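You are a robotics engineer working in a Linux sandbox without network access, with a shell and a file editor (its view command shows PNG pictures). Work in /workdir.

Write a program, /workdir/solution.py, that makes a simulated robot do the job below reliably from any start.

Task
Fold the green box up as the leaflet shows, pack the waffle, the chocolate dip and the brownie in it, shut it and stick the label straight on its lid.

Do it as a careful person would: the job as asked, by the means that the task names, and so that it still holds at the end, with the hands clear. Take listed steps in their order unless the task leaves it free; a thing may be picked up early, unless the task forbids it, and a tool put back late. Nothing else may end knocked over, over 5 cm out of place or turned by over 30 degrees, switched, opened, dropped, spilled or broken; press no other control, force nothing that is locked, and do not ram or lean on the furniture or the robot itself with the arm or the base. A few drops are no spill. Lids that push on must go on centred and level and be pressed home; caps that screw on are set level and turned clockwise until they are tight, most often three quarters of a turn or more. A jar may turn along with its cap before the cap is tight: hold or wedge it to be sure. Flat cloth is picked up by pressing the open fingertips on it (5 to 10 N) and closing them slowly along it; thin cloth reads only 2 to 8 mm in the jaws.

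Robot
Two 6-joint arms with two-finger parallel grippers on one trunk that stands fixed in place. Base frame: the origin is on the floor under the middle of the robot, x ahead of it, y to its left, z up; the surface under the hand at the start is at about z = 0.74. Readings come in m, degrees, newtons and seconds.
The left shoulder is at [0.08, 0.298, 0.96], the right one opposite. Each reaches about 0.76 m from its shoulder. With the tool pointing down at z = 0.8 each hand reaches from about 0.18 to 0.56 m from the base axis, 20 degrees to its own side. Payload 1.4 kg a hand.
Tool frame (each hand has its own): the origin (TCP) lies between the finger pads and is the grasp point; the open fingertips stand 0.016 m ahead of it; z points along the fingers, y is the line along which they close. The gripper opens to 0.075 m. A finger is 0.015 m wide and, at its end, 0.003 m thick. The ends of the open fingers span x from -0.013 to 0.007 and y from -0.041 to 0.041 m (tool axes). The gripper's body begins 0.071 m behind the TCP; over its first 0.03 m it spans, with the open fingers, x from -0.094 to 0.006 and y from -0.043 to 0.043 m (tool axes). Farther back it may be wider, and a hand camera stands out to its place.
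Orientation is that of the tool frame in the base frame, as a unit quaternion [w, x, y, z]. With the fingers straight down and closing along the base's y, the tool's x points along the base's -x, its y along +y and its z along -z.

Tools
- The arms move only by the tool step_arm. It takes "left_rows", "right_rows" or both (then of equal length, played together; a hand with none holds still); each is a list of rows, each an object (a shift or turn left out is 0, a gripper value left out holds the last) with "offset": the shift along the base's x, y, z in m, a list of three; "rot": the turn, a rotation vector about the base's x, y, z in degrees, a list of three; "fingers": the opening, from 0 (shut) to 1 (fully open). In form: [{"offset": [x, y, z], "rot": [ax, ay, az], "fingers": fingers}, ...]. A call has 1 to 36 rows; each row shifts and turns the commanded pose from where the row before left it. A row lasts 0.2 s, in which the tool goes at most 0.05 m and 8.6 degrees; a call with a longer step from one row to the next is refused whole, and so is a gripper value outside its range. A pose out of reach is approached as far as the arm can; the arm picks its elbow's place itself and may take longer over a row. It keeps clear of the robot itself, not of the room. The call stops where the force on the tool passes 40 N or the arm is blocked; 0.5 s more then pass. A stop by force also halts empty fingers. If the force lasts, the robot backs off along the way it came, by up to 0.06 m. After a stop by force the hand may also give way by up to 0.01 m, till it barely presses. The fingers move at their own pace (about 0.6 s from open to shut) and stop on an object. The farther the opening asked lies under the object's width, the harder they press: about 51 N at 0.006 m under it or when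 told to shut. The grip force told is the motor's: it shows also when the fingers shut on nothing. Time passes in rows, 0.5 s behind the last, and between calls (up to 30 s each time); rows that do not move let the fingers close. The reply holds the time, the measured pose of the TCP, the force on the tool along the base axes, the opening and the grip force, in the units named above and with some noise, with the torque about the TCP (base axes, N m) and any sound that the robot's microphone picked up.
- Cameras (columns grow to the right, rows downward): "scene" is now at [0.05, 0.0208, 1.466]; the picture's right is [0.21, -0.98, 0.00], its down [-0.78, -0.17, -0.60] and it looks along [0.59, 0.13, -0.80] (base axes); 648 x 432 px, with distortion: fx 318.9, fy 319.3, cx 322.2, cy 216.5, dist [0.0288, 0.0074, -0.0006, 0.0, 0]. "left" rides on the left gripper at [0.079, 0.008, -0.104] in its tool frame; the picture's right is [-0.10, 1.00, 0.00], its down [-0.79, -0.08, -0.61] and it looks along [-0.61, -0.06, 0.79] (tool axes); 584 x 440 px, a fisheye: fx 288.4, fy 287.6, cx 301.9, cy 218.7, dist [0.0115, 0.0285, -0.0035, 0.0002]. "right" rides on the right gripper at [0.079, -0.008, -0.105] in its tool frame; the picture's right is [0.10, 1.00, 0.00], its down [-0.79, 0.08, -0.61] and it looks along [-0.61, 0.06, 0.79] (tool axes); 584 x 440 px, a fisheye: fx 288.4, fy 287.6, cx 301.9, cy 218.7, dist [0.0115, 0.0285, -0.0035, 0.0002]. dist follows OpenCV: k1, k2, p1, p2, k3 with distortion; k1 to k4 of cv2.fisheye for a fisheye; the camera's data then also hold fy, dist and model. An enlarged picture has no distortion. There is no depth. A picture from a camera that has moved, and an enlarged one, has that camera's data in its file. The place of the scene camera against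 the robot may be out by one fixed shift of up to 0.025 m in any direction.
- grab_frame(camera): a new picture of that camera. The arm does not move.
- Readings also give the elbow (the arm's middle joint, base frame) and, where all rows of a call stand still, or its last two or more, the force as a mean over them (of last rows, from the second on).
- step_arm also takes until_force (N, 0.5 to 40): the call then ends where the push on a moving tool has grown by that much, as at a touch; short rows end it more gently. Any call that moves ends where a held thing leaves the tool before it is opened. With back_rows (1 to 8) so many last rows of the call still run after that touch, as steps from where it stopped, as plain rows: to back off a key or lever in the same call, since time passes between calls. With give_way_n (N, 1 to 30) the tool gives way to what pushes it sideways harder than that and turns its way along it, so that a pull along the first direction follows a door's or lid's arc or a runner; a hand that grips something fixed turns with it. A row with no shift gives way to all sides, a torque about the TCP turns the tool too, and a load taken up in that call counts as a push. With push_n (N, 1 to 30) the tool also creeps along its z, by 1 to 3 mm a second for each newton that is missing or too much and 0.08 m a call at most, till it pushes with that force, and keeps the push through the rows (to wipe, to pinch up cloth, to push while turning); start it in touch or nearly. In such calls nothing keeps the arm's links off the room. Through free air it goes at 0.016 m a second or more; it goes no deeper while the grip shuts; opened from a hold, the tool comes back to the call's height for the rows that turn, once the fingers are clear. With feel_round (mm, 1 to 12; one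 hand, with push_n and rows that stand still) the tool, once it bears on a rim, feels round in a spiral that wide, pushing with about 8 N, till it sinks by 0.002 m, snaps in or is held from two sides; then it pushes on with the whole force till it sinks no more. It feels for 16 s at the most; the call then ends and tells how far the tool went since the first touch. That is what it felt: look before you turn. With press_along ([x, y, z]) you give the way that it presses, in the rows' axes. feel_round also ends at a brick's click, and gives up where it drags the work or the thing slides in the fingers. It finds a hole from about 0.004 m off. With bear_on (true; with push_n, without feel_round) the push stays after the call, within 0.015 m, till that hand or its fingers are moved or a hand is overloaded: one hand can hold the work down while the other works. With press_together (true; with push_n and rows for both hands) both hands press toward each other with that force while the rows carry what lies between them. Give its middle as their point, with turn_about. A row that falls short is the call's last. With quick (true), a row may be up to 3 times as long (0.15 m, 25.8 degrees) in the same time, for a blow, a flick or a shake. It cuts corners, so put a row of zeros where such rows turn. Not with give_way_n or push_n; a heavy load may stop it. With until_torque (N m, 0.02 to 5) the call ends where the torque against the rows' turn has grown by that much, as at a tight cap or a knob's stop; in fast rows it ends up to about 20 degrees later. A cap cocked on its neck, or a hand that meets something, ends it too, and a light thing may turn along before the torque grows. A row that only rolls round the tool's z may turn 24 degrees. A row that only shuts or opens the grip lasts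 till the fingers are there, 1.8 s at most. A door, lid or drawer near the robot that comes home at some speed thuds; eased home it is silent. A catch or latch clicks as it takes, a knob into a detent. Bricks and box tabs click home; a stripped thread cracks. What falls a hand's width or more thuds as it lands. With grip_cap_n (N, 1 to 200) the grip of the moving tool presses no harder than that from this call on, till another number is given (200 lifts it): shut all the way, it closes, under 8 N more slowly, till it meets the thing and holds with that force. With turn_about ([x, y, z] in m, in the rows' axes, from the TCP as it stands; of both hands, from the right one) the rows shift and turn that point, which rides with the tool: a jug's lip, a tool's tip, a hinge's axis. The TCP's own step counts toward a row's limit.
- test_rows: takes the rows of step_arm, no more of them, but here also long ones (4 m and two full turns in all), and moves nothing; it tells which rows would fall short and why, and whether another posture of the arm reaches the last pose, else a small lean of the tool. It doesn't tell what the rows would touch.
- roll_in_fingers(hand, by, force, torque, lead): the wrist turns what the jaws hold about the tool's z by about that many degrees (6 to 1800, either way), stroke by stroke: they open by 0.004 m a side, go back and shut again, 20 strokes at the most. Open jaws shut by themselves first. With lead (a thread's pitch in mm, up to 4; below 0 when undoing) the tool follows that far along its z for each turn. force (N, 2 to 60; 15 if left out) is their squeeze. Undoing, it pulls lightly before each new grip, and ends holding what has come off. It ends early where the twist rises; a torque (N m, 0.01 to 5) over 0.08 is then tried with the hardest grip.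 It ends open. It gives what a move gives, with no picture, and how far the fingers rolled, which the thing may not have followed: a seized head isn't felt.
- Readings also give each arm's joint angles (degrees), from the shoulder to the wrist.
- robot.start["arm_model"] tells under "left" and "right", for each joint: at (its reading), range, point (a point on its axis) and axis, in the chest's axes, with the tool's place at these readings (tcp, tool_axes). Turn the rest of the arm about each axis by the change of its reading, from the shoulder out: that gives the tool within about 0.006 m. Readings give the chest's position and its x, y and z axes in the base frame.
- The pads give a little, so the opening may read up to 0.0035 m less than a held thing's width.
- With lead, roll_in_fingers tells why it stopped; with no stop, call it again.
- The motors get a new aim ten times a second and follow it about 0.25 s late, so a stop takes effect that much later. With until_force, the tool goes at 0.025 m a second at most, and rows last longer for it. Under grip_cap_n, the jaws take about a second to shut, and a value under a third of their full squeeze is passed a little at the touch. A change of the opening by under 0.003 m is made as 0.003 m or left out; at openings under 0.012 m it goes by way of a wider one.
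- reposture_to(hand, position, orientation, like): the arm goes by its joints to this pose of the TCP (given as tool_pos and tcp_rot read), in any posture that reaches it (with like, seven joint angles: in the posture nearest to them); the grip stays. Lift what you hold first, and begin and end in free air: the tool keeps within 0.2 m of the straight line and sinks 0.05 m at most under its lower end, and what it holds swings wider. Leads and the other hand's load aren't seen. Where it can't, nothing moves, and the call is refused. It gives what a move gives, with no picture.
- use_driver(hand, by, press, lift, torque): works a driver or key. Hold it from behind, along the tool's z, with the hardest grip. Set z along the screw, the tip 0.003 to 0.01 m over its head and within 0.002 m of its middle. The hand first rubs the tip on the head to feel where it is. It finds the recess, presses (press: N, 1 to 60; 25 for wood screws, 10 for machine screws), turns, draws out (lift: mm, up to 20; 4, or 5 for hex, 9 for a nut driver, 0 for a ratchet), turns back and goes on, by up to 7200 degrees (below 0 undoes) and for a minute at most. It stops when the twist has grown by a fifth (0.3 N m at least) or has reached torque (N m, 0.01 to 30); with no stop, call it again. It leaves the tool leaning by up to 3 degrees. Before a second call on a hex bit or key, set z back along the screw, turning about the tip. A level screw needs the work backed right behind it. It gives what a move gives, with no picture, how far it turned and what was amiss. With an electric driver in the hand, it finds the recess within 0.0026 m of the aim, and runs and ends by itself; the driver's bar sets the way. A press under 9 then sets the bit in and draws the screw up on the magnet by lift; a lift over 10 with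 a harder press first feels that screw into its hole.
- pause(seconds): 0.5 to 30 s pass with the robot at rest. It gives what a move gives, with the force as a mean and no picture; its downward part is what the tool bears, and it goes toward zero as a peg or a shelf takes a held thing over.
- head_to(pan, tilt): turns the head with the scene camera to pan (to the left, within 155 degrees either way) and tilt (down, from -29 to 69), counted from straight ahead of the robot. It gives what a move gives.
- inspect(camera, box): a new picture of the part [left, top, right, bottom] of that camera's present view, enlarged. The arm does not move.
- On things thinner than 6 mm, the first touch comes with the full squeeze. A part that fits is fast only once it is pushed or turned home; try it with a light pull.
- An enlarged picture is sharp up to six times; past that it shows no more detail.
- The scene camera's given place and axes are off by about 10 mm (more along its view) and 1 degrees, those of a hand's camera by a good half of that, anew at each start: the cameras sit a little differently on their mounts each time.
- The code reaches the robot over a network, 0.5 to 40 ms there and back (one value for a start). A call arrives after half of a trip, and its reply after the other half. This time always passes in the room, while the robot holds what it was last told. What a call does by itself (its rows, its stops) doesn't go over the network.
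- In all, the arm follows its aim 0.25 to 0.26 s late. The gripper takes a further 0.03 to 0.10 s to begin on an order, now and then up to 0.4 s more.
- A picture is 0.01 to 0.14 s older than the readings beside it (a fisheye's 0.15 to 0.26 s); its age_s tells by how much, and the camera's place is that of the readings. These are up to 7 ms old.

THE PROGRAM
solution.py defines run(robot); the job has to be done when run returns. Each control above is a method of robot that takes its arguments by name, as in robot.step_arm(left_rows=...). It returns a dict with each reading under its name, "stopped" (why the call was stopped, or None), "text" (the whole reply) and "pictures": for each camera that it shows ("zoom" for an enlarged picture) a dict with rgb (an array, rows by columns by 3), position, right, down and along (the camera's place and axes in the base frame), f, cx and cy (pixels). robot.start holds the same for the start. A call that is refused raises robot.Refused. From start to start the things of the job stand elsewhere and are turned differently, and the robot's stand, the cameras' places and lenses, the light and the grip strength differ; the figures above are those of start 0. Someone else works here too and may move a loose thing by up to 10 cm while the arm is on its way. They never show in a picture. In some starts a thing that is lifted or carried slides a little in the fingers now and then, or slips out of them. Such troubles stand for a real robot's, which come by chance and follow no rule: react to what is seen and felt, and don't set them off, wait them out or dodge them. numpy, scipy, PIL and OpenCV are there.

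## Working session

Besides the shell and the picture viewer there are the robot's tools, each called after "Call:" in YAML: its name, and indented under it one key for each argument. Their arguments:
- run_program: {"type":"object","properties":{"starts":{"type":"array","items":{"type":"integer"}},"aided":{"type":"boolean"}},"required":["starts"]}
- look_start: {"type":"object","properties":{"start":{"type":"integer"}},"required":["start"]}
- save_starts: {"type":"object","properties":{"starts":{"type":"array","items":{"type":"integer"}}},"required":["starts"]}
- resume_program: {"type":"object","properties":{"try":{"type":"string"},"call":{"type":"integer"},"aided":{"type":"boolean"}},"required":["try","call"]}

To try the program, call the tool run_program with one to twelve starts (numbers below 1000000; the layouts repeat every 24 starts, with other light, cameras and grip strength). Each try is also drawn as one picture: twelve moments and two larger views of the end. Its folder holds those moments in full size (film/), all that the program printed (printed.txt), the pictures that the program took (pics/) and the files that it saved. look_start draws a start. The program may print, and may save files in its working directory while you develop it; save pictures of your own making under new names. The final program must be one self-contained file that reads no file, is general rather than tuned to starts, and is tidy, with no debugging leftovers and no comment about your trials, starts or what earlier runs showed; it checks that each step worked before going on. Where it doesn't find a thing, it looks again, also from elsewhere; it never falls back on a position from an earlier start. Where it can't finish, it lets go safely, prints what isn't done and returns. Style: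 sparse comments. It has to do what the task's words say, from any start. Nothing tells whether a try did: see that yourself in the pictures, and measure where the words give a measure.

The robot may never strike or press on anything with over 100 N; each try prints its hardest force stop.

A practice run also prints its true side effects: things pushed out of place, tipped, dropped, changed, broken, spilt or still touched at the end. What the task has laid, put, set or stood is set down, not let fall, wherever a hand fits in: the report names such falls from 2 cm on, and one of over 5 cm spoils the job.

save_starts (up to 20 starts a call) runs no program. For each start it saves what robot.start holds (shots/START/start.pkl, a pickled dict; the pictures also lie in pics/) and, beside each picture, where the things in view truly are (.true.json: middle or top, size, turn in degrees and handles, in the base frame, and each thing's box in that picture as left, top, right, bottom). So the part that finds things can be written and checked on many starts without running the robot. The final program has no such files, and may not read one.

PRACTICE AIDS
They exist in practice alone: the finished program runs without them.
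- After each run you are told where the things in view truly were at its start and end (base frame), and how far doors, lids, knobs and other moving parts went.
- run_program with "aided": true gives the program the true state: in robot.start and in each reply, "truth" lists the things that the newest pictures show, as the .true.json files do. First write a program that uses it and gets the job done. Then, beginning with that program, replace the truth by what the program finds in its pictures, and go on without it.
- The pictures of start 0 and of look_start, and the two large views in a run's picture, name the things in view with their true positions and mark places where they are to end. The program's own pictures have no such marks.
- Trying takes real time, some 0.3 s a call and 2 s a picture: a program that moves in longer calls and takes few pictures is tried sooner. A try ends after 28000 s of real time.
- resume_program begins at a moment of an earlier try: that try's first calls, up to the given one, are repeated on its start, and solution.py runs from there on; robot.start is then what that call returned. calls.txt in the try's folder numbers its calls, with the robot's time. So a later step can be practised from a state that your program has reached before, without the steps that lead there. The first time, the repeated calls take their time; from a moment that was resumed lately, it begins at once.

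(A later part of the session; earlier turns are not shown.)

```bash
cd /workdir && cat src/00_head.py src/10_model.py
```

```text
import re
from contextlib import suppress
from copy import copy
from itertools import chain, islice, product

import numpy as np
import cv2
from scipy.ndimage import map_coordinates
from scipy.optimize import least_squares, minimize
from scipy.spatial import cKDTree
from scipy.spatial.transform import Rotation

HANDS = ("left", "right")
TABLE = 0.74


# ---------------------------------------------------------------- geometry

def unit(v):
    v = np.asarray(v, float)
    return v / (np.linalg.norm(v) + 1e-12)


def expm(w):
    return cv2.Rodrigues(np.asarray(w, float))[0]


def logm(R):
    return Rotation.from_matrix(R).as_rotvec()


def rx(deg):
    return expm([np.radians(deg), 0, 0])


def ry(deg):
    return expm([0, np.radians(deg), 0])


def rz(deg):
    return expm([0, 0, np.radians(deg)])


def pose(p=(0, 0, 0), R=None):
    T = np.eye(4)
    T[:3, 3] = p
    if R is not None:
        T[:3, :3] = R
    return T


def inv(T):
    return pose(-T[:3, :3].T @ T[:3, 3], T[:3, :3].T)


def apply(T, P):
    return np.asarray(P, float) @ T[:3, :3].T + T[:3, 3]


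def hinge(point, axis, rad):
    R = expm(np.asarray(axis, float) * rad)
    return pose(point - R @ point, R)


def blend(A, B, s):
    turn = logm(B[:3, :3] @ A[:3, :3].T)
    return pose(A[:3, 3] + s * (B[:3, 3] - A[:3, 3]), expm(s * turn) @ A[:3, :3])


def gap(A, B):
    return np.linalg.norm(B[:3, 3] - A[:3, 3]), np.degrees(np.linalg.norm(logm(B[:3, :3] @ A[:3, :3].T)))


def polar(degrees, radius):
    return radius * np.cos(np.radians(degrees)), radius * np.sin(np.radians(degrees))


def tan(degrees):
    return np.tan(np.radians(degrees))


def wrap(deg):
    return (deg + 180.0) % 360.0 - 180.0


def yaw_of(T):
    return np.degrees(np.arctan2(T[1, 0], T[0, 0]))


def read_pose(reply, hand):
    w, x, y, z = reply[hand + "_tcp_rot"]
    return pose(reply[hand + "_tool_pos"], Rotation.from_quat([x, y, z, w]).as_matrix())


DOWN = np.diag([-1.0, 1.0, -1.0])
REAL_JOINTS = [0, 1, 3, 4, 5, 6]


def read_joints(reply, hand):
    return np.radians(np.array(reply[hand + "_joint angles"], float)[REAL_JOINTS])


class Chain:
    """Kinematics of one arm, in the base frame."""

    def __init__(self, start, hand):
        m = start["arm_model"][hand]
        chest = pose(start["chest position"], np.array(start["chest axes"], float).T)
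        self.zero = np.radians(np.array(m["at"], float)[REAL_JOINTS])
        self.low, self.high = np.radians(np.array(m["range"], float)[REAL_JOINTS]).T
        self.points = apply(chest, np.array(m["point"], float)[REAL_JOINTS])
        self.axes = np.array([chest[:3, :3] @ unit(a) for a in np.array(m["axis"], float)[REAL_JOINTS]])
        R = Rotation.from_matrix(np.array(m["tool_axes"], float).T).as_matrix()
        self.home = chest @ pose(m["tcp"], R)

    def frames(self, q):
        T, points, axes = np.eye(4), np.zeros((6, 3)), np.zeros((6, 3))
        for i in range(6):
            points[i] = T[:3, :3] @ self.points[i] + T[:3, 3]
            axes[i] = T[:3, :3] @ self.axes[i]
            T = T @ hinge(self.points[i], self.axes[i], q[i] - self.zero[i])
        return T @ self.home, points, axes

    def fk(self, q):
        return self.frames(q)[0]

    def jacobian(self, q):
        T, points, axes = self.frames(q)
        return T, np.vstack([np.cross(axes, T[:3, 3] - points).T, axes.T])

    def ik(self, goal, q, margin=(0.0, 0.0), stiff=0.15):
        low, high = self.low + margin[0], self.high - margin[1]
        q = np.array(q, float)
        weight = np.array([1, 1, 1, stiff, stiff, stiff])
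        for _ in range(40):
            T, J = self.jacobian(q)
            e = np.r_[goal[:3, 3] - T[:3, 3], logm(goal[:3, :3] @ T[:3, :3].T)] * weight
            J = J * weight[:, None]
            for _ in range(3):
                dq = np.linalg.solve(J.T @ J + 2e-5 * np.eye(6), J.T @ e)
                stuck = ((q <= low) & (dq < 0)) | ((q >= high) & (dq > 0))
                if not stuck.any():
                    break
                J[:, stuck] = 0
            before, q = q, np.clip(q + dq * min(1.0, 0.35 / (np.abs(dq).max() + 1e-9)), low, high)
            if np.abs(q - before).max() < 5e-5:
                break
        return q, np.abs(e).max()
# ---------------------------------------------------------------- the box
# Box frame: origin in the middle of its floor, x to its right, y toward the lid, z up.

def mirrored(points, sx=1, sy=1):
    return [(sx * x, sy * y) for x, y in points][::sx * sy]


def box_panels():
    """name: (parent, point on the crease, axis of folding, outline), in mm on the flat blank."""
    ear = [(100, 65), (152.5, 65), (156.3, 68.8), (156.3, 110.7), (131, 125), (100, 127)]
    wing = [(92.2, 132.7), (101.5, 133.7), (110.5, 137.5), (120.3, 144.3), (131.5, 155.5), (143, 171),
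            (150.3, 182.5), (150.3, 221.5), (92.2, 242.5)]
    corner = [(87, 249.1), (87, 289), (85, 297.5), (79.5, 305.5), (73.5, 309.2), (65, 311)]
    notch = [(-11, -129.3), (-9.5, -123.6), (-5.5, -119.6), (0, -118.1), (5.5, -119.6), (9.5, -123.6), (11, -129.3)]

    def rect(x0, x1, y0, y1):
        return [(x0, y0), (x1, y0), (x1, y1), (x0, y1)]

    panels = {
        "floor": (None, (0, 0), (1, 0), rect(-103.3, 103.3, -61.6, 61.6)),
        "front": ("floor", (0, -61.6), (-1, 0), [(-100, -129.3)] + notch + [(100, -129.3), (100, -61.6), (-100, -61.6)]),
        "back": ("floor", (0, 61.6), (1, 0), rect(-100, 100, 61.6, 129.7)),
        "lid": ("back", (0, 129.7), (1, 0), rect(-92.2, 92.2, 129.7, 249.1)),
        "tuck": ("lid", (0, 249.1), (1, 0), corner + mirrored(corner, -1)),
    }
    for s, side in ((-1, "L"), (1, "R")):
        axis = (0, -s)
        panels["fear" + side] = ("front", (100 * s, 0), axis, mirrored(ear, s, -1))
        panels["bear" + side] = ("back", (100 * s, 0), axis, mirrored(ear, s))
        panels["wing" + side] = ("lid", (92.2 * s, 0), axis, mirrored(wing, s))
        panels["outer" + side] = ("floor", (103.3 * s, 0), axis, mirrored(rect(103.3, 171.3, -62.7, 62.7), s))
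        panels["top" + side] = ("outer" + side, (171.3 * s, 0), axis, mirrored(rect(171.3, 178.1, -58.2, 58.2), s))
        panels["inner" + side] = ("top" + side, (178.1 * s, 0), axis,
                                  mirrored([(178.1, -58.2), (242.5, -55.5), (242.5, 55.5), (178.1, 58.2)], s))
    return {name: (parent, np.array([*point, 0]) / 1000, np.array([*axis, 0.0]),
                   np.array([(x, y, 0) for x, y in outline]) / 1000)
            for name, (parent, point, axis, outline) in panels.items()}


PANELS = box_panels()
CREASES = [name for name in PANELS if name != "floor"]
CARD = 0.0016


def panel_poses(T, angles):
    """With its back wall half raised, the box may have rocked back till the lid lies on the table."""
    poses = {}
    if angles.get("rocked"):
        T = T @ hinge(*PANELS["back"][1:3], -np.radians(angles["back"]))
    for name, (parent, point, axis, _) in PANELS.items():
        poses[name] = T if parent is None else poses[parent] @ hinge(point, axis, np.radians(angles.get(name, 0.0)))
    return poses


def inside(outline, P):
    x, y = P[:, 0, None], P[:, 1, None]
    a, b = outline, np.roll(outline, -1, 0)
    dy = np.where(b[:, 1] == a[:, 1], 1e-12, b[:, 1] - a[:, 1])
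    crossing = ((a[:, 1] > y) != (b[:, 1] > y)) & (x < a[:, 0] + (y - a[:, 1]) * (b[:, 0] - a[:, 0]) / dy)
    return crossing.sum(1) % 2 == 1


def edge_samples(step=0.005):
    """Points along every panel's outline: place, direction, panel, and whether it is a cut edge."""
    points, tangents, owners = [], [], []
    for k, (_, _, _, outline) in enumerate(PANELS.values()):
        for a, b in zip(outline, np.roll(outline, -1, 0)):
            n = int(round(np.linalg.norm(b - a) / step))
            for i in range(n):
                points.append(a + (b - a) * (i + 0.5) / n)
                tangents.append(unit(b - a))
                owners.append(k)
    points, tangents = np.array(points), np.array(tangents)
    outward = np.cross(tangents, [0, 0, 1.0])
    cut = ~np.any([inside(p[3], points + 0.001 * outward) for p in PANELS.values()], 0)
    open_edge = ~np.any([inside(p[3], points + 0.006 * outward) for p in PANELS.values()], 0)
    return points, tangents, outward, np.array(owners), cut, open_edge


EDGE_POINT, EDGE_ALONG, EDGE_OUT, EDGE_OWNER, EDGE_CUT, EDGE_OPEN = edge_samples()
UPRIGHT = {name: 0.0 if name.startswith(("lid", "tuck", "wing")) else 90.0 for name in CREASES}
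SHUT = dict.fromkeys(CREASES, 90.0)


def mm(*values):
    return np.array(values, float) / 1000


def grid(xs, ys):
    return np.array([(x, y, 0) for x in xs for y in ys], float)


def face_samples(outline, step=0.008):
    P = grid(*(np.linspace(a + 2e-4, b - 2e-4, int((b - a) / step) + 2) for a, b in zip(outline.min(0)[:2], outline.max(0)[:2])))
    return P[inside(outline, P)]


FACES = {name: face_samples(panel[3]) for name, panel in PANELS.items()}


def box_points(B, angles):
    return np.concatenate([apply(T, FACES[name]) for name, T in panel_poses(B, angles).items()])


# ---------------------------------------------------------------- cameras

class View:
    """A picture with its camera; T maps camera axes (right, down, along) to the base frame."""

    def __init__(self, picture):
        self.rgb = np.asarray(picture["rgb"])
        R = np.array([picture["right"], picture["down"], picture["along"]], float).T
        self.T = pose(picture["position"], Rotation.from_matrix(R).as_matrix())
        self.f = np.array([picture["f"], picture.get("fy", picture["f"])], float)
        self.c = np.array([picture["cx"], picture["cy"]], float)
        self.model = picture.get("model")
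        self.dist = np.array(picture.get("dist", np.zeros(5)), float)
        self.size = np.array(self.rgb.shape[1::-1])
        smooth = cv2.GaussianBlur(self.rgb.astype(np.float32), (0, 0), 0.7)
        table = self.table_colour(smooth)
        self.grey = table.mean()
        balanced = smooth * self.grey / table
        r, g, b = np.moveaxis(np.where(smooth > 249, balanced.max(-1, keepdims=True), balanced), -1, 0)
        self.light = (r + g + b) / 3
        self.green = g - (r + b) / 2
        self.greenness = np.minimum(g - r, 1.6 * (g - b)) / (g + 12)
        self.warmth = np.minimum(r - b, 2.5 * (r - g)) / (r + b + 20)
        self.yellowness = (g - b) / (g + b + 10)

    def table_colour(self, rgb):
        """The table is plain grey, so it shows the camera's colour cast."""
        pixels = self.project(grid(np.arange(0.3, 0.8, 0.01), np.arange(-0.55, 0.55, 0.01)) + [0, 0, TABLE])
        x, y = pixels[self.within(pixels)].astype(int).T
        colours = np.r_[rgb[y, x], np.full((9, 3), 128, np.float32)]
        r, g, b = colours.T
        return np.median(colours[(g >= 0.6 * np.percentile(g, 80)) & (g < 1.14 * np.maximum(r, b)) & (r < 1.6 * b)], 0)

    def project(self, P, T=None):
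        T = self.T if T is None else T
        d = (np.asarray(P, float) - T[:3, 3]) @ T[:3, :3]
        k = self.dist
        if self.model == "fisheye":
            r = np.hypot(d[..., 0], d[..., 1]) + 1e-12
            t = np.minimum(np.arctan2(r, d[..., 2]), 1.7)
            m = d[..., :2] * (t * (1 + t**2 * (k[0] + t**2 * (k[1] + t**2 * (k[2] + t**2 * k[3])))) / r)[..., None]
        else:
            m = d[..., :2] / np.maximum(d[..., 2:], 1e-3)
            if self.model:
                x, y = m[..., 0], m[..., 1]
                r2 = np.minimum(x * x + y * y, 3.0)
                s = 1 + r2 * (k[0] + r2 * (k[1] + r2 * k[4]))
                m = np.stack([x * s + 2 * k[2] * x * y + k[3] * (r2 + 2 * x * x),
                              y * s + k[2] * (r2 + 2 * y * y) + 2 * k[3] * x * y], -1)
        return m * self.f + self.c

    def rays(self, pixels):
        m = ((np.asarray(pixels, float) - self.c) / self.f).reshape(-1, 1, 2)
        if self.model == "fisheye":
            m = cv2.fisheye.undistortPoints(m, np.eye(3), self.dist[:4])
        elif self.model:
            m = cv2.undistortPoints(m, np.eye(3), self.dist)
        d = np.c_[m.reshape(-1, 2), np.ones(len(m))] @ self.T[:3, :3].T
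        return d / np.linalg.norm(d, axis=1, keepdims=True)

    def on_plane(self, pixels, z):
        d = self.rays(pixels)
        return self.T[:3, 3] + d * ((z - self.T[2, 3]) / np.minimum(d[:, 2], -1e-3))[:, None]

    def within(self, pixels, border=3):
        ok = np.all((pixels > border) & (pixels < self.size - 1 - border), -1)
        if self.model == "fisheye":
            ok &= np.linalg.norm((pixels - self.c) / self.f, axis=-1) < 1.02
        return ok

    def sample(self, layer, pixels):
        return map_coordinates(layer, [pixels[..., 1], pixels[..., 0]], order=1, mode="nearest")


def nudge(T, x):
    return pose(T[:3, 3] + x[:3], expm(x[3:6]) @ T[:3, :3])
```

```bash
cd /workdir && cat src/20_arm.py src/50_job.py
```

```text
# ---------------------------------------------------------------- arms

class Trouble(Exception):
    pass


class Stopped(Trouble):
    pass


FRICTION = np.radians([0.15, 1.1, 0.85, 0.6, 0.65, 0.55])
PLAY = np.radians([-0.12, -0.06, 0.02, -0.05, -0.14, -0.2])
SAG = np.radians([0.0, 0.04, 0.05, 0.5, 0.1, 0.04])
SOFTNESS = 1 / np.array([80.0, 80.0, 80.0, 10.5, 10.5, 10.5])
# An arm that stays farther than this behind its command counts as blocked.
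MOST_LEAD = 0.205
OPEN = 0.075
TIP = np.array([0.0, 0.0, 0.016])
PALM = np.array([0.0, 0.0, -0.071])
HAND = np.array([(x, y * s, z) for s in (-1, 1) for x, y, z in (
    (0, 40, 16), (7, 58, -60), (-94, 43, -71), (-94, 43, -101), (94, 22, -92), (94, 22, -120))]) / 1000
FINGER = np.array([(x, y, 16 - b) for b in range(0, 88, 4) for x in np.linspace(7, -8 - b, 6) for y in (0, 3 + b / 4)]) / 1000
# Balls that stand for the hand: place in the tool frame, then the radius kept from the trunk and from the other arm.
BALLS = np.array([(0, 0, 0, -58, 17), (3, 38, 12, -54, 5), (3, -38, 12, -54, 5), (-45, 0, -86, 1, 15),
                  (-85, 35, -86, -31, 16), (-85, -35, -86, -31, 16), (0, 35, -86, -33, 8), (0, -35, -86, -33, 8),
                  (79, 0, -104, -39, 14), (-44, 0, -140, -35, 31), (40, 0, -120, -53, 10),
                  (0, 0, 0, -25, 34), (0, 0, 0, -19, 46), (0, 0, 0, -5, 51)]) / 1000


# Balls that enclose the hand: place in the tool frame and radius.
HULL = np.array([(x, y, -90, 23) for x in (-74, -44, -14) for y in (-24, 24)]
                + [(-44, 0, -128, 36), (-44, 0, -165, 36), (79, 0, -106, 23), (40, 0, -120, 14)]
                + [(x, y * s, z, r) for s in (-1, 1) for x, y, z, r in ((0, 30, 6, 12), (-8, 30, -22, 15), (-14, 30, -50, 18), (-46, 30, -56, 16))]) / 1000


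def beyond(a, b):
    return np.hypot(np.maximum(a, 0), np.maximum(b, 0)) + np.minimum(np.maximum(a, b), 0)


class Arm:
    """One arm: what it was told, where its motors are, and where the tool then truly is."""

    def __init__(self, start, hand):
        self.hand = hand
        self.side = -1 if hand == "left" else 1
        self.chain = Chain(start, hand)
        self.told = read_pose(start, hand)
        self.q = read_joints(start, hand)
        self.aim = self.q.copy()
        self.way = np.zeros(6)
        self.trim = np.zeros(6)
        self.load = np.zeros(3)
        self.contact = TIP
        self.cargo = np.zeros((0, 3))
        self.strain = np.zeros(6)
        self.offsets = np.zeros(6)
        self.base = np.eye(4)
        self.mount = inv(self.told) @ View(start["pictures"][hand]).T
        self.goal = self.true_pose(self.q)
        self.read(start)

    def read(self, reply):
        self.q = self.chain.ik(read_pose(reply, self.hand), read_joints(reply, self.hand))[0]
        self.force = np.array(reply[self.hand + "_wrist_force"], float)
        self.width, self.squeeze = reply[self.hand + "_grip_width"], reply[self.hand + "_grasp_force"]

    def gravity(self, q):
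        T, P, A = self.chain.frames(q)
        links = [((P[1] + P[2]) / 2, 1.5), ((P[2] + P[3]) / 2, 1.0), ((P[3] + P[4]) / 2, 0.45),
                 ((P[4] + P[5]) / 2, 0.4), (apply(T, [-0.04, 0, -0.09]), 0.75)]
        places = np.array([p for p, _ in links])
        weights = 9.81 * np.array([m for _, m in links])
        torque = np.zeros(6)
        for i in range(1, 6):
            lever = weights[i - 1:] @ (places[i - 1:] - P[i])
            torque[i] = A[i, 1] * lever[0] - A[i, 0] * lever[1]
        return torque

    def flex(self, q, way):
        return SAG * (self.gravity(q) - self.strain) + PLAY * way

    def true_pose(self, q):
        return self.base @ self.chain.fk(q + self.offsets + self.flex(q, self.way))

    @property
    def T(self):
        return self.true_pose(self.q)

    @property
    def lag(self):
        return apply(self.goal, TIP) - apply(self.T, TIP)

    def solve(self, T, q):
        """Motor angles that put the tool at T, and by how much they miss it."""
        goal = inv(self.base) @ T
        for _ in range(2):
            shift = self.offsets + SAG * self.gravity(q)
            q, miss = self.chain.ik(goal, q + shift, (-0.06, -0.06))
            q = q - shift
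        over = np.maximum(self.chain.low + 0.02 - q, q - self.chain.high + 0.02).max()
        return np.clip(q, self.chain.low, self.chain.high), max(miss, 0.15 * over)

    def command(self):
        q = self.aim + (FRICTION - PLAY) * self.way + self.trim + (SOFTNESS + SAG) * self.strain
        return self.chain.fk(np.clip(q, self.chain.low, self.chain.high))

    def step_to(self, T, load, ease=2.0):
        """The command that brings the tool to T and has it push there with the force `load`."""
        q, miss = self.solve(T, self.aim)
        if miss > 0.001:
            q = self.nearest(T, self.aim, 0.35)
            d, a = gap(self.true_pose(q), T)
            if d > 0.012 or a > 20:
                raise Trouble("a place is out of the %s arm's reach" % self.hand)
        strain = self.chain.jacobian(q)[1].T @ np.r_[load, np.cross(T[:3, :3] @ self.contact, load)]
        strain *= min(1.0, MOST_LEAD / (gap(self.chain.fk(q), self.chain.fk(q + (SOFTNESS + SAG) * strain))[0] + 1e-9))
        change = q - self.aim + 0.5 * SOFTNESS * (strain - self.strain)
        self.way = np.clip(self.way + np.clip(change / np.radians(0.1), -ease, ease), -1, 1)
        self.trim = self.trim * np.exp(-np.abs(q - self.aim) / np.radians(8))
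        self.aim, self.goal, self.load, self.strain = q, T, load, strain
        return self.command()

    def correct(self):
        """Shift the command so that joints stuck short of their aim get there."""
        error = self.aim - PLAY * self.way + SAG * self.strain - self.q
        off = np.abs(error) > np.radians([0.08, 0.08, 0.08, 0.2, 0.2, 0.4])
        turning = off & (error * self.way < 0.5 * np.abs(error))
        self.trim = np.clip(self.trim + np.where(off, error, 0) * np.where(turning, 0.0, 1.0), -0.03, 0.03)
        self.trim = np.where(turning, 0.5 * self.trim - 0.15 * FRICTION * np.sign(error), self.trim)
        self.way = np.where(off, np.sign(error), self.way)
        return self.command()

    def eased(self, T, axis, elbow=50):
        """T, leaned about this axis through the fingertips as far as it takes to keep the elbow bent."""
        tip, start = apply(T, TIP), np.r_[self.aim[0], 0.9, 1.3, 0.7, self.aim[4:]]
        for lean in range(0, 40, 2):
            leaned = hinge(tip, axis, np.radians(lean)) @ T
            q, miss = self.solve(leaned, start)
            if miss < 0.001 and q[2] > np.radians(elbow):
                break
        return leaned

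    def nearest(self, T, q, shy=1.0):
        """Motor angles well inside their ranges that bring the tool to T's place, turned as nearly like it as can be."""
        shift = self.offsets + SAG * self.gravity(q)
        margin = shy * np.radians([[3, 3, 26, 5, 4, 3], [3, 3, 4, 7, 4, 3]]) + [shift, -shift]
        return self.chain.ik(inv(self.base) @ T, q + shift, margin, 0.03)[0] - shift

    def route(self, stops):
        """Joint angles along straight lines through free air, bent where the joints can't follow them."""
        path, A = [self.aim], self.goal
        for B in stops:
            last, turns = self.nearest(B, self.posture(B)), path[-1:]
            for T in line(A, B, 0.04, 7.0):
                turns.append(self.nearest(T, turns[-1]))
            if np.abs(turns[-1] - last).max() > 0.2 or np.abs(np.diff(turns, axis=0)).max() > 0.35:
                turns = np.linspace(path[-1], last, int(np.abs(last - path[-1]).max() / 0.1) + 2)
            path += list(turns[1:])
            A = self.true_pose(path[-1])
        return path[1:]

    def posture(self, T):
        """A first guess at the joints for T."""
        x, y, _ = T[:3, 3] - 0.15 * T[:3, 2] - self.chain.points[0]
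        turn = np.arctan2(y, x)
        out, across = rz(np.degrees(turn))[:, :2].T @ T[:3, 2]
        q = np.r_[self.side * turn, 0.7, 1.5, 0.9 - np.arctan2(out, -T[2, 2]), np.arccos(self.side * across), 0]
        R = self.chain.fk(q)[:3, :3].T @ T[:3, :3]
        q[5] = self.side * np.arctan2(R[1, 0], R[0, 0])
        return self.chain.ik(T, np.clip(q, self.chain.low, self.chain.high))[0]

    def balls(self, q):
        T, P, _ = self.chain.frames(q)
        return np.r_[apply(T, BALLS[:-3, :3]), P[3:5], [(3 * P[3] + P[2]) / 4]]

    def hull(self, q):
        """Centres and radii of balls that enclose the hand and the forearm."""
        T, P, A = self.chain.frames(q)
        arm = [P[4] - self.side * d * A[4] for d in (0, 0.025, 0.05)] + [P[3] + k * (P[2] - P[3]) for k in (0, 0.2, 0.4)]
        return np.r_[apply(T, HULL[:, :3]), arm, apply(T, self.cargo)], np.r_[HULL[:, 3], [0.036] * 3, [0.046] * 3, [0.012] * len(self.cargo)]

    def room(self, q, obstacles):
        centres, radii = self.hull(q)
        return obstacles.query(centres)[0] - radii

    def comfort(self, T, q=None):
        """Joints for T, and the least room (degrees or mm) to the joints' ends, the trunk and the table."""
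        q, miss = self.solve(T, self.posture(T) if q is None else q)
        if miss > 0.001:
            return q, -10 - 1000 * miss
        x, y, z = self.balls(q).T
        trunk = np.minimum(beyond(x - 0.224, z - 0.911), beyond(np.hypot(x - 0.065, np.abs(y) - 0.3) - 0.118, z - 1.064))
        joints = np.degrees(np.minimum(q - self.chain.low, self.chain.high - q)) - [0, 0, 25, 0, 12, 0]
        return q, min(joints.min(), 1000 * (trunk - BALLS[:, 3]).min() - 10, 1000 * (z[-3:].min() - TABLE) - 45,
                      1000 * (apply(T, HAND[np.abs(HAND[:, 2]) > 0.05])[:, 2].min() - TABLE) - 3)

    def restart(self, reply):
        """After a stop the robot aims at where the arm is."""
        self.told, self.aim = read_pose(reply, self.hand), self.q.copy()
        self.way, self.trim, self.strain, self.load = np.zeros(6), np.zeros(6), np.zeros(6), np.zeros(3)
        self.goal = self.T

    def reaches(self, poses, q=None):
        q = self.aim if q is None else q
        for T in poses:
            q, miss = self.solve(T, q)
            if miss > 0.001:
                return None
        return q


def line(A, B, step=0.03, turn=6.0):
    d, a = gap(A, B)
    n = int(max(1, np.ceil(d / step), np.ceil(a / turn)))
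    return [blend(A, B, (i + 1) / n) for i in range(n)]


def through(A, poses, step=0.03, turn=6.0):
    path = []
    for B in poses:
        path += line(A, B, step, turn)
        A = B
    return path


def ramp(points, steps):
    """These tuples of numbers joined up, with no change larger than `steps`; the first is left out."""
    return [p for a, b in zip(points, points[1:]) for p in np.linspace(a, b, int(np.abs(np.subtract(b, a) / steps).max()) + 2)[1:]]


def shifted(T, d):
    return pose(T[:3, 3] + d, T[:3, :3])


def raised(T, dz):
    return shifted(T, [0, 0, dz])


def lifted(T, clear):
    """T, raised till all of the hand is this high over the table."""
    return raised(T, max(0.0, TABLE + clear - apply(T, HAND)[:, 2].min()))


SHORTFALL = re.compile(r"(left|right) hand out of reach.*?\(row (\d+):.*?short by ([\d.]+) m and ([\d.]+) deg")


def as_row(A, B, fingers):
    row = {"offset": (B[:3, 3] - A[:3, 3]).tolist(), "rot": np.degrees(logm(B[:3, :3] @ A[:3, :3].T)).tolist()}
    return row if fingers is None else {**row, "fingers": float(fingers)}


class Rig:
    """The robot: plays paths of true tool poses on either or both arms."""

    def __init__(self, robot):
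        self.robot = robot
        self.left, self.right = self.arms = [Arm(robot.start, hand) for hand in HANDS]
        self.reply = robot.start
        self.clicks = 0
        self.adrift = set()

    def other(self, arm):
        return self.right if arm is self.left else self.left

    def apart(self, joints):
        """The room between the two arms, with these joints for either."""
        left, right = (arm.balls(joints.get(arm, arm.aim)) for arm in self.arms)
        return (np.linalg.norm(left[:, None] - right, axis=-1) - BALLS[:, 4, None] - BALLS[:, 4]).min()

    def take(self, reply):
        self.reply = reply
        self.clicks += sum(row.count("click") for row in reply["text"].splitlines() if row.startswith("heard"))
        for arm in self.arms:
            arm.read(reply)

    def send(self, commands, skips=8, **options):
        """commands: {arm: [(commanded pose, fingers), ...]}, all equally long. Rows that fall short are skipped."""
        tracks = {arm: [(arm.told, None)] for arm in commands}
        for stage in zip(*commands.values()):
            gaps = [gap(track[-1][0], T) for track, (T, _) in zip(tracks.values(), stage)]
            n = int(max(max(1, np.ceil(d / 0.049), np.ceil(a / 8.4)) for d, a in gaps))
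            for track, (T, fingers) in zip(tracks.values(), stage):
                track += [(blend(track[-1][0], T, (i + 1) / n), fingers) for i in range(n)]
        total = len(track) - 1
        count = min(total, 36)
        self.take(self.robot.step_arm(**{arm.hand + "_rows": [as_row(A, *b) for (A, _), b in zip(track, track[1:count + 1])]
                                         for arm, track in tracks.items()}, **options))
        if self.reply["stopped"]:
            self.adrift |= {*HANDS}
        if "left the tool" in (self.reply["stopped"] or "") and skips:
            row = min(int(re.search(r"row (\d+)", self.reply["stopped"] + " row 1")[1]), total)
            rest = {arm: tracks[arm][row:] if arm in tracks else [(arm.told, None)] * (total + 1 - row) for arm in self.arms}
            for arm in self.arms:
                arm.told = read_pose(self.reply, arm.hand)
            return self.send(rest, skips - 1, **options)
        if self.reply["stopped"]:
            why, holding = self.reply["stopped"], {arm: (arm.goal, 0.8 * arm.load) for arm in self.arms if arm not in commands}
            for arm in self.arms:
                arm.restart(self.reply)
            for arm, (T, load) in holding.items():
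                if load.any():
                    self.play({arm: [T] * 3}, loads={arm: load})
            raise Stopped(why)
        short = {hand: (int(row), 1000 * float(d) + float(a)) for hand, row, d, a in SHORTFALL.findall(self.reply["text"])}
        self.adrift |= {*short}
        count = min([count] + [row for row, _ in short.values()])
        for arm, track in tracks.items():
            before, arm.told = track[count - 1][0], track[count][0]
            if arm.hand in short:
                arm.told = blend(arm.told, before, min(1.0, short[arm.hand][1] / (gap(before, arm.told) @ np.array([1000, 1]) + 0.01)))
        if short and not skips:
            for arm in commands:
                arm.restart(self.reply)
                arm.told = tracks[arm][count - 1][0]
            raise Stopped("the arms can't follow a path")
        if count < total:
            self.send({arm: track[count + 1:] for arm, track in tracks.items()}, skips - bool(short), **options)

    def find_aim(self, arm):
        """After a stop or a detour the robot's aim is not quite known; it lies midway between where small swings end."""
        if arm.hand in self.adrift or np.abs(arm.aim - PLAY * arm.way - arm.q).max() > np.radians(2.2):
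            ends, swing = [], 1.5 * FRICTION + 0.005
            self.adrift.discard(arm.hand)
            for ways in ((-1, -1, 1, 1), (-1, -1)):
                self.send({arm: [(arm.chain.fk(arm.aim + way * swing), None) for way in ways]})
                ends.append(arm.q)
            note("aim", arm.hand, 1000 * (arm.chain.fk(np.mean(ends, 0) - swing)[:3, 3] - arm.told[:3, 3]), gap(arm.chain.fk(np.mean(ends, 0) - swing), arm.told)[1])
            arm.told, arm.aim = arm.chain.fk(np.mean(ends, 0) - swing), arm.q.copy()
            arm.way, arm.trim = -np.ones(6), np.zeros(6)

    def allowed(self, moves):
        """Whether the robot finds room between its own parts for these moves (arm, pose, load), one after the other."""
        twins, rows = {arm: copy(arm) for arm in self.arms}, {hand + "_rows": [] for hand in HANDS}
        for mover, T, load in moves:
            for arm, twin in twins.items():
                before = twin.told
                if arm is mover:
                    twin.aim = twin.nearest(T, twin.posture(T))
                    with suppress(Trouble):
                        twin.told = twin.step_to(T, np.asarray(load, float))
                rows[arm.hand + "_rows"].append(as_row(before, twin.told, None))
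        text = self.robot.test_rows(**rows)["text"]
        if "would" in text: note("tested", text[:300].replace("\n", " "))
        return "other arm" not in text and "robot's body" not in text

    def play(self, paths, fingers=None, loads={}, ease=2.0, **options):
        """paths: {arm: [true poses]}, one pose a row; the shorter one waits at its end. Loads change evenly."""
        n = max(len(p) for p in paths.values())
        commands, before = {}, [dict(vars(arm)) for arm in self.arms]
        for arm in {*paths, *loads}:
            path = list(paths.get(arm, [arm.goal]))
            path += path[-1:] * (n - len(path))
            f = fingers.get(arm) if isinstance(fingers, dict) else fingers if arm in paths else None
            forces = np.linspace(arm.load, np.asarray(loads.get(arm, arm.load), float), n + 1)[1:]
            try:
                steps = [arm.step_to(T, load, ease) for T, load in zip(path, forces)]
            except Trouble:
                for each, state in zip(self.arms, before):
                    vars(each).update(state)
                raise
            commands[arm] = list(zip(steps, f if np.ndim(f) else [f] * n))
        self.send(commands, **options)

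    def bear(self, loads, rows=4):
        self.play({arm: [arm.goal] * rows for arm in loads}, loads=loads)

    def settle(self, arms, tolerance=0.001):
        """Joints that stick and slip hunt round their aim, so less is asked with each try."""
        for k in range(7):
            late = [arm for arm in arms if gap(arm.T, arm.goal)[0] > tolerance + 0.0006 * k]
            if not late:
                break
            self.send({arm: [(arm.correct(), None)] * 2 for arm in late})

    def insist(self, arm, tolerance, newtons, tries=6):
        """Pushes harder, up to this force, till the fingertips are at their goal; False if they don't get there."""
        for _ in range(tries):
            if np.linalg.norm(arm.lag) < tolerance:
                break
            J = arm.chain.jacobian(arm.q)[1][:3]
            load = arm.load + 0.6 * np.linalg.solve(J * SOFTNESS @ J.T, arm.lag)
            self.bear({arm: load * min(1.0, newtons / np.linalg.norm(load))}, 2)
        return np.linalg.norm(arm.lag) < tolerance

    def go(self, goals, fingers=None, step=0.035, turn=6.5, tolerance=None, **options):
        """goals: {arm: pose or list of poses}, joined by straight lines."""
        paths = {arm: through(arm.goal, g if isinstance(g, list) else [g], step, turn) for arm, g in goals.items()}
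        self.play(paths, fingers, **options)
        if tolerance:
            self.settle(list(goals), tolerance)

    def grip(self, arm, fingers, **options):
        for _ in range(3):
            before = arm.width
            self.send({arm: [(arm.told, fingers)] * 3}, **options)
            if abs(arm.width - before) < 0.002 or abs(arm.width - fingers * OPEN) < 0.004:
                break
# ---------------------------------------------------------------- the job

HEAD_TILT = 57


def tool(tip, along, camera):
    """Tool pose with the fingertips at tip, the fingers along `along` and the camera's side toward `camera`."""
    z = unit(along)
    x = unit(np.asarray(camera, float) - z * np.dot(camera, z))
    R = np.array([x, np.cross(z, x), z]).T
    return pose(np.asarray(tip, float) - R @ TIP, R)


class Cell(Rig):
    """The robot with its cameras."""

    def __init__(self, robot):
        super().__init__(robot)
        self.scene_fix = np.eye(4)
        self.B = None
        self.angles = dict.fromkeys(CREASES, 0.0)
        self.locked, self.packed, self.food, self.misses = set(), set(), {}, {}
        self.flat = {"wingL", "wingR", "tuck"}
        self.attempt, self.unseen = 0, ()

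    def force(self, *newtons):
        return self.B[:3, :3] @ np.array(newtons, float)

    def rest_pose(self, arm):
        return pose([0.24, -0.47 * arm.side, 0.99], rz(-25 * arm.side) @ DOWN)

    def obstacles(self):
        return cKDTree(box_points(self.B, self.angles))

    def transit(self, arm, first, last):
        """Poses from here to `first`, and on to `last` by a way that keeps the arm off the box and the other arm."""
        if self.B is None:
            return [arm.true_pose(q) for q in arm.route([first, last])]
        obstacles = self.obstacles()
        A, C = first[:3, 3], last[:3, 3]
        near, out = min(A[0], C[0], self.B[0, 3]), -arm.side * max(-arm.side * A[1], -arm.side * C[1])
        ways = [[]] + [[pose([max(near - back, 0.28), out - arm.side * wide, max(A[2], C[2]) + up], blend(first, last, s)[:3, :3])]
                       for back, wide, up in ((0.03, 0, 0), (0.07, 0.04, 0.02), (0.11, 0.09, 0.04)) for s in (1, 0)]
        ways += [[shifted(first, [-back, 0, up]), shifted(last, [-back, 0, up])] for back, up in ((0.04, 0.03), (0, 0.07), (-0.05, 0))]
        ways += [[shifted(last, [ahead, -arm.side * 0.12, 0])] for ahead in (0, 0.05)]
        inner = min(A, C, key=lambda p: np.linalg.norm(p - self.B[:3, 3]))

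        def beside(wide, back, up, s):
            return pose(np.maximum(inner + self.force(arm.side * wide, -back, up), [0.28, -1, 0]), blend(first, last, s)[:3, :3])

        ways += [[beside(wide, back, up, s)] for back, up in ((0.07, 0), (0.12, 0.02)) for wide in (0.1, 0.17, 0.03) for s in (0.5, inner is C)]
        for x in np.random.default_rng(0).uniform((0.2, 0, 0, 0, 0.04, 0.02, 0), (0.36, 0.12, 0.06, 1, 0.18, 0.12, 0.04), (30, 7)):
            ways.append([beside(*x[:4]), beside(*x[4:], inner is C)][::1 if inner is C else -1])
        best = -np.inf, None
        for via in ways:
            path = arm.route([first, *via, last])
            start = np.argmin([gap(arm.true_pose(q), first) @ np.array([1, 0.001]) for q in path])
            rooms = np.array([np.r_[arm.room(q, obstacles), self.apart({arm: q}) + 0.01] for q in path[start:]])
            spare = (rooms - np.minimum(0.018, np.minimum(rooms[0], rooms[-1]) - 0.004)).min()
            best = max(best, (spare, path), key=lambda b: b[0])
            if spare >= 0:
                break
        self.trace_route(arm, [w is via for w in ways].index(True), best[0], rooms)
        return [arm.true_pose(q) for q in best[1]]

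    def park(self, arms=None, fingers=None):
        try:
            self.play({arm: self.transit(arm, lifted(arm.goal, 0.16), self.rest_pose(arm)) for arm in arms or self.arms}, fingers)
            for arm in arms or self.arms:
                self.find_aim(arm)
        except Trouble:
            for arm in arms or self.arms:
                self.unwind(arm)

    def unwind(self, arm):
        """Lifts a hand that can't follow its path, and has the robot take it to rest by its joints."""
        T = self.rest_pose(arm)
        with suppress(Trouble):
            self.send({arm: [(shifted(arm.told, [0.02, 0, 0.1]), None)]})
        with suppress(self.robot.Refused):
            x, y, z, w = Rotation.from_matrix(T[:3, :3]).as_quat()
            self.take(self.robot.reposture_to(hand=arm.hand, position=T[:3, 3].tolist(), orientation=[w, x, y, z],
                                              like=np.insert(np.degrees(arm.posture(T)), 2, 0).tolist()))
        arm.restart(self.reply)

    def approach(self, arm, T, fingers, clear=0.11, tolerance=0.0015):
        """Up, across at a height of `clear` over the table, and down to T, slowly at the end."""
        path = self.transit(arm, lifted(arm.goal, clear), lifted(raised(T, 0.025), clear))
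        self.play({arm: path}, fingers, {arm: np.zeros(3)})
        self.find_aim(arm)
        self.play({arm: line(path[-1], raised(T, 0.025), 0.04, 7) + line(raised(T, 0.025), T, 0.006)})
        if tolerance:
            self.settle([arm], tolerance)

    def release(self, arm, opening=0.022, back=0.09):
        """Takes the load off, opens the jaws a little more and draws the hand back along the fingers."""
        arm.contact = TIP
        self.play({arm: [arm.T] * 3}, loads={arm: np.zeros(3)})
        if opening:
            self.grip(arm, min(1.0, (arm.width + opening) / OPEN), grip_cap_n=200)
        self.go({arm: arm.goal @ pose([0, 0, -back])})

    def retire(self, arm):
        """Lets go of what this hand holds, unless it is at rest, and takes it out of the way."""
        if gap(arm.goal, self.rest_pose(arm))[0] > 0.03:
            with suppress(Trouble):
                self.release(arm)
            self.park([arm])

    def trying(self, step, *args):
        """Does a step; where it is stopped or out of reach, the hands that made it draw back."""
        busy = [arm for arm in args if isinstance(arm, Arm)] or self.arms
        try:
            step(*args)
            return True
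        except Trouble as trouble:
            note("trying", trouble)
            for arm in busy:
                for back in (0.06, 0.03):
                    with suppress(Trouble):
                        self.release(arm, 0.012, back)
                        break
            return False

    def scene(self):
        view = View(self.robot.grab_frame(camera="scene")["pictures"]["scene"])
        view.T = self.scene_fix @ view.T
        return view

    def zoom(self, points, margin=12):
        """An enlarged scene picture of these points."""
        pixels = self.wide.project(points)
        low = np.maximum(pixels.min(0) - margin, 0)
        high = np.minimum(pixels.max(0) + margin, self.wide.size - 1)
        view = View(self.robot.inspect(camera="scene", box=[int(v) for v in (*low, *high)])["pictures"]["zoom"])
        view.T = self.scene_fix @ view.T
        return view

    def hand_view(self, arm):
        view = View(self.robot.grab_frame(camera=arm.hand)["pictures"][arm.hand])
        view.T = arm.T @ arm.mount
        return view

    def sight_poses(self, arm, B):
        """Varied poses from which the hand's camera sees the blank."""
        rng = np.random.default_rng(3)
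        middle = apply(B, mm(0, 50, 0))
        poses = []
        for roll in (-75, -50, -25, 0, 0, 25, 50, 75, 95):
            for _ in range(300):
                R = (rx(arm.side * rng.uniform(-5, 50)) @ ry(rng.uniform(-40, 15))
                     @ rz(arm.side * (roll + rng.uniform(-12, 12))) @ DOWN)
                T = pose([rng.uniform(0.28, 0.48), -arm.side * rng.uniform(-0.06, 0.2), rng.uniform(0.865, 0.90)], R)
                eye = T @ arm.mount
                look = eye[:3, 2]
                spot = eye[:3, 3] + look * (TABLE - eye[2, 3]) / min(look[2], -0.01)
                if (look[2] < -0.55 and eye[2, 3] > 0.9 and np.linalg.norm(spot - middle) < 0.15
                        and arm.reaches(line(poses[-1] if poses else self.rest_pose(arm), T, 0.1, 25)) is not None):
                    poses.append(T)
                    break
        return poses

    def sights_of_blank(self, arm, B):
        sights = []
        for T in self.sight_poses(arm, B):
            self.play({arm: line(arm.goal, T, 0.045, 7.5) + [T]})
            view = self.hand_view(arm)
            seen = camera_from_blank(view, B)
            if seen is not None:
                sights.append((arm.q.copy(), arm.way.copy(), seen, view))
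        self.park([arm])
        return sights

    def calibrate(self):
        """Uses the flat blank as a target for all three cameras; it has to lie still till they have all seen it."""
        self.park(fingers=1.0)
        for self.pan in (0, 0, 12, -12):
            self.robot.head_to(pan=self.pan, tilt=HEAD_TILT)
            self.wide = self.scene()
            B = find_blank(self.wide)
            scene_in_blank = camera_from_blank(self.wide, B)
            if scene_in_blank is None:
                continue
            sights = {arm: self.sights_of_blank(arm, B) for arm in self.arms}
            note("sights", [len(s) for s in sights.values()])
            if min(map(len, sights.values())) >= 4 and gap(B, find_blank(self.scene())) @ np.array([1, 0.002]) < 0.016:
                break
        else:
            raise Trouble("the flat box was not found")
        tips = {arm: fingertips([s[3] for s in sights[arm]], arm.mount) for arm in self.arms}
        self.B = calibrate(self.arms, sights, tips, scene_in_blank, self.wide.T, B)
        self.correct_scene(self.B @ scene_in_blank @ inv(self.wide.T))

    def correct_scene(self, T):
        self.scene_fix, self.wide.T = T @ self.scene_fix, T @ self.wide.T
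```

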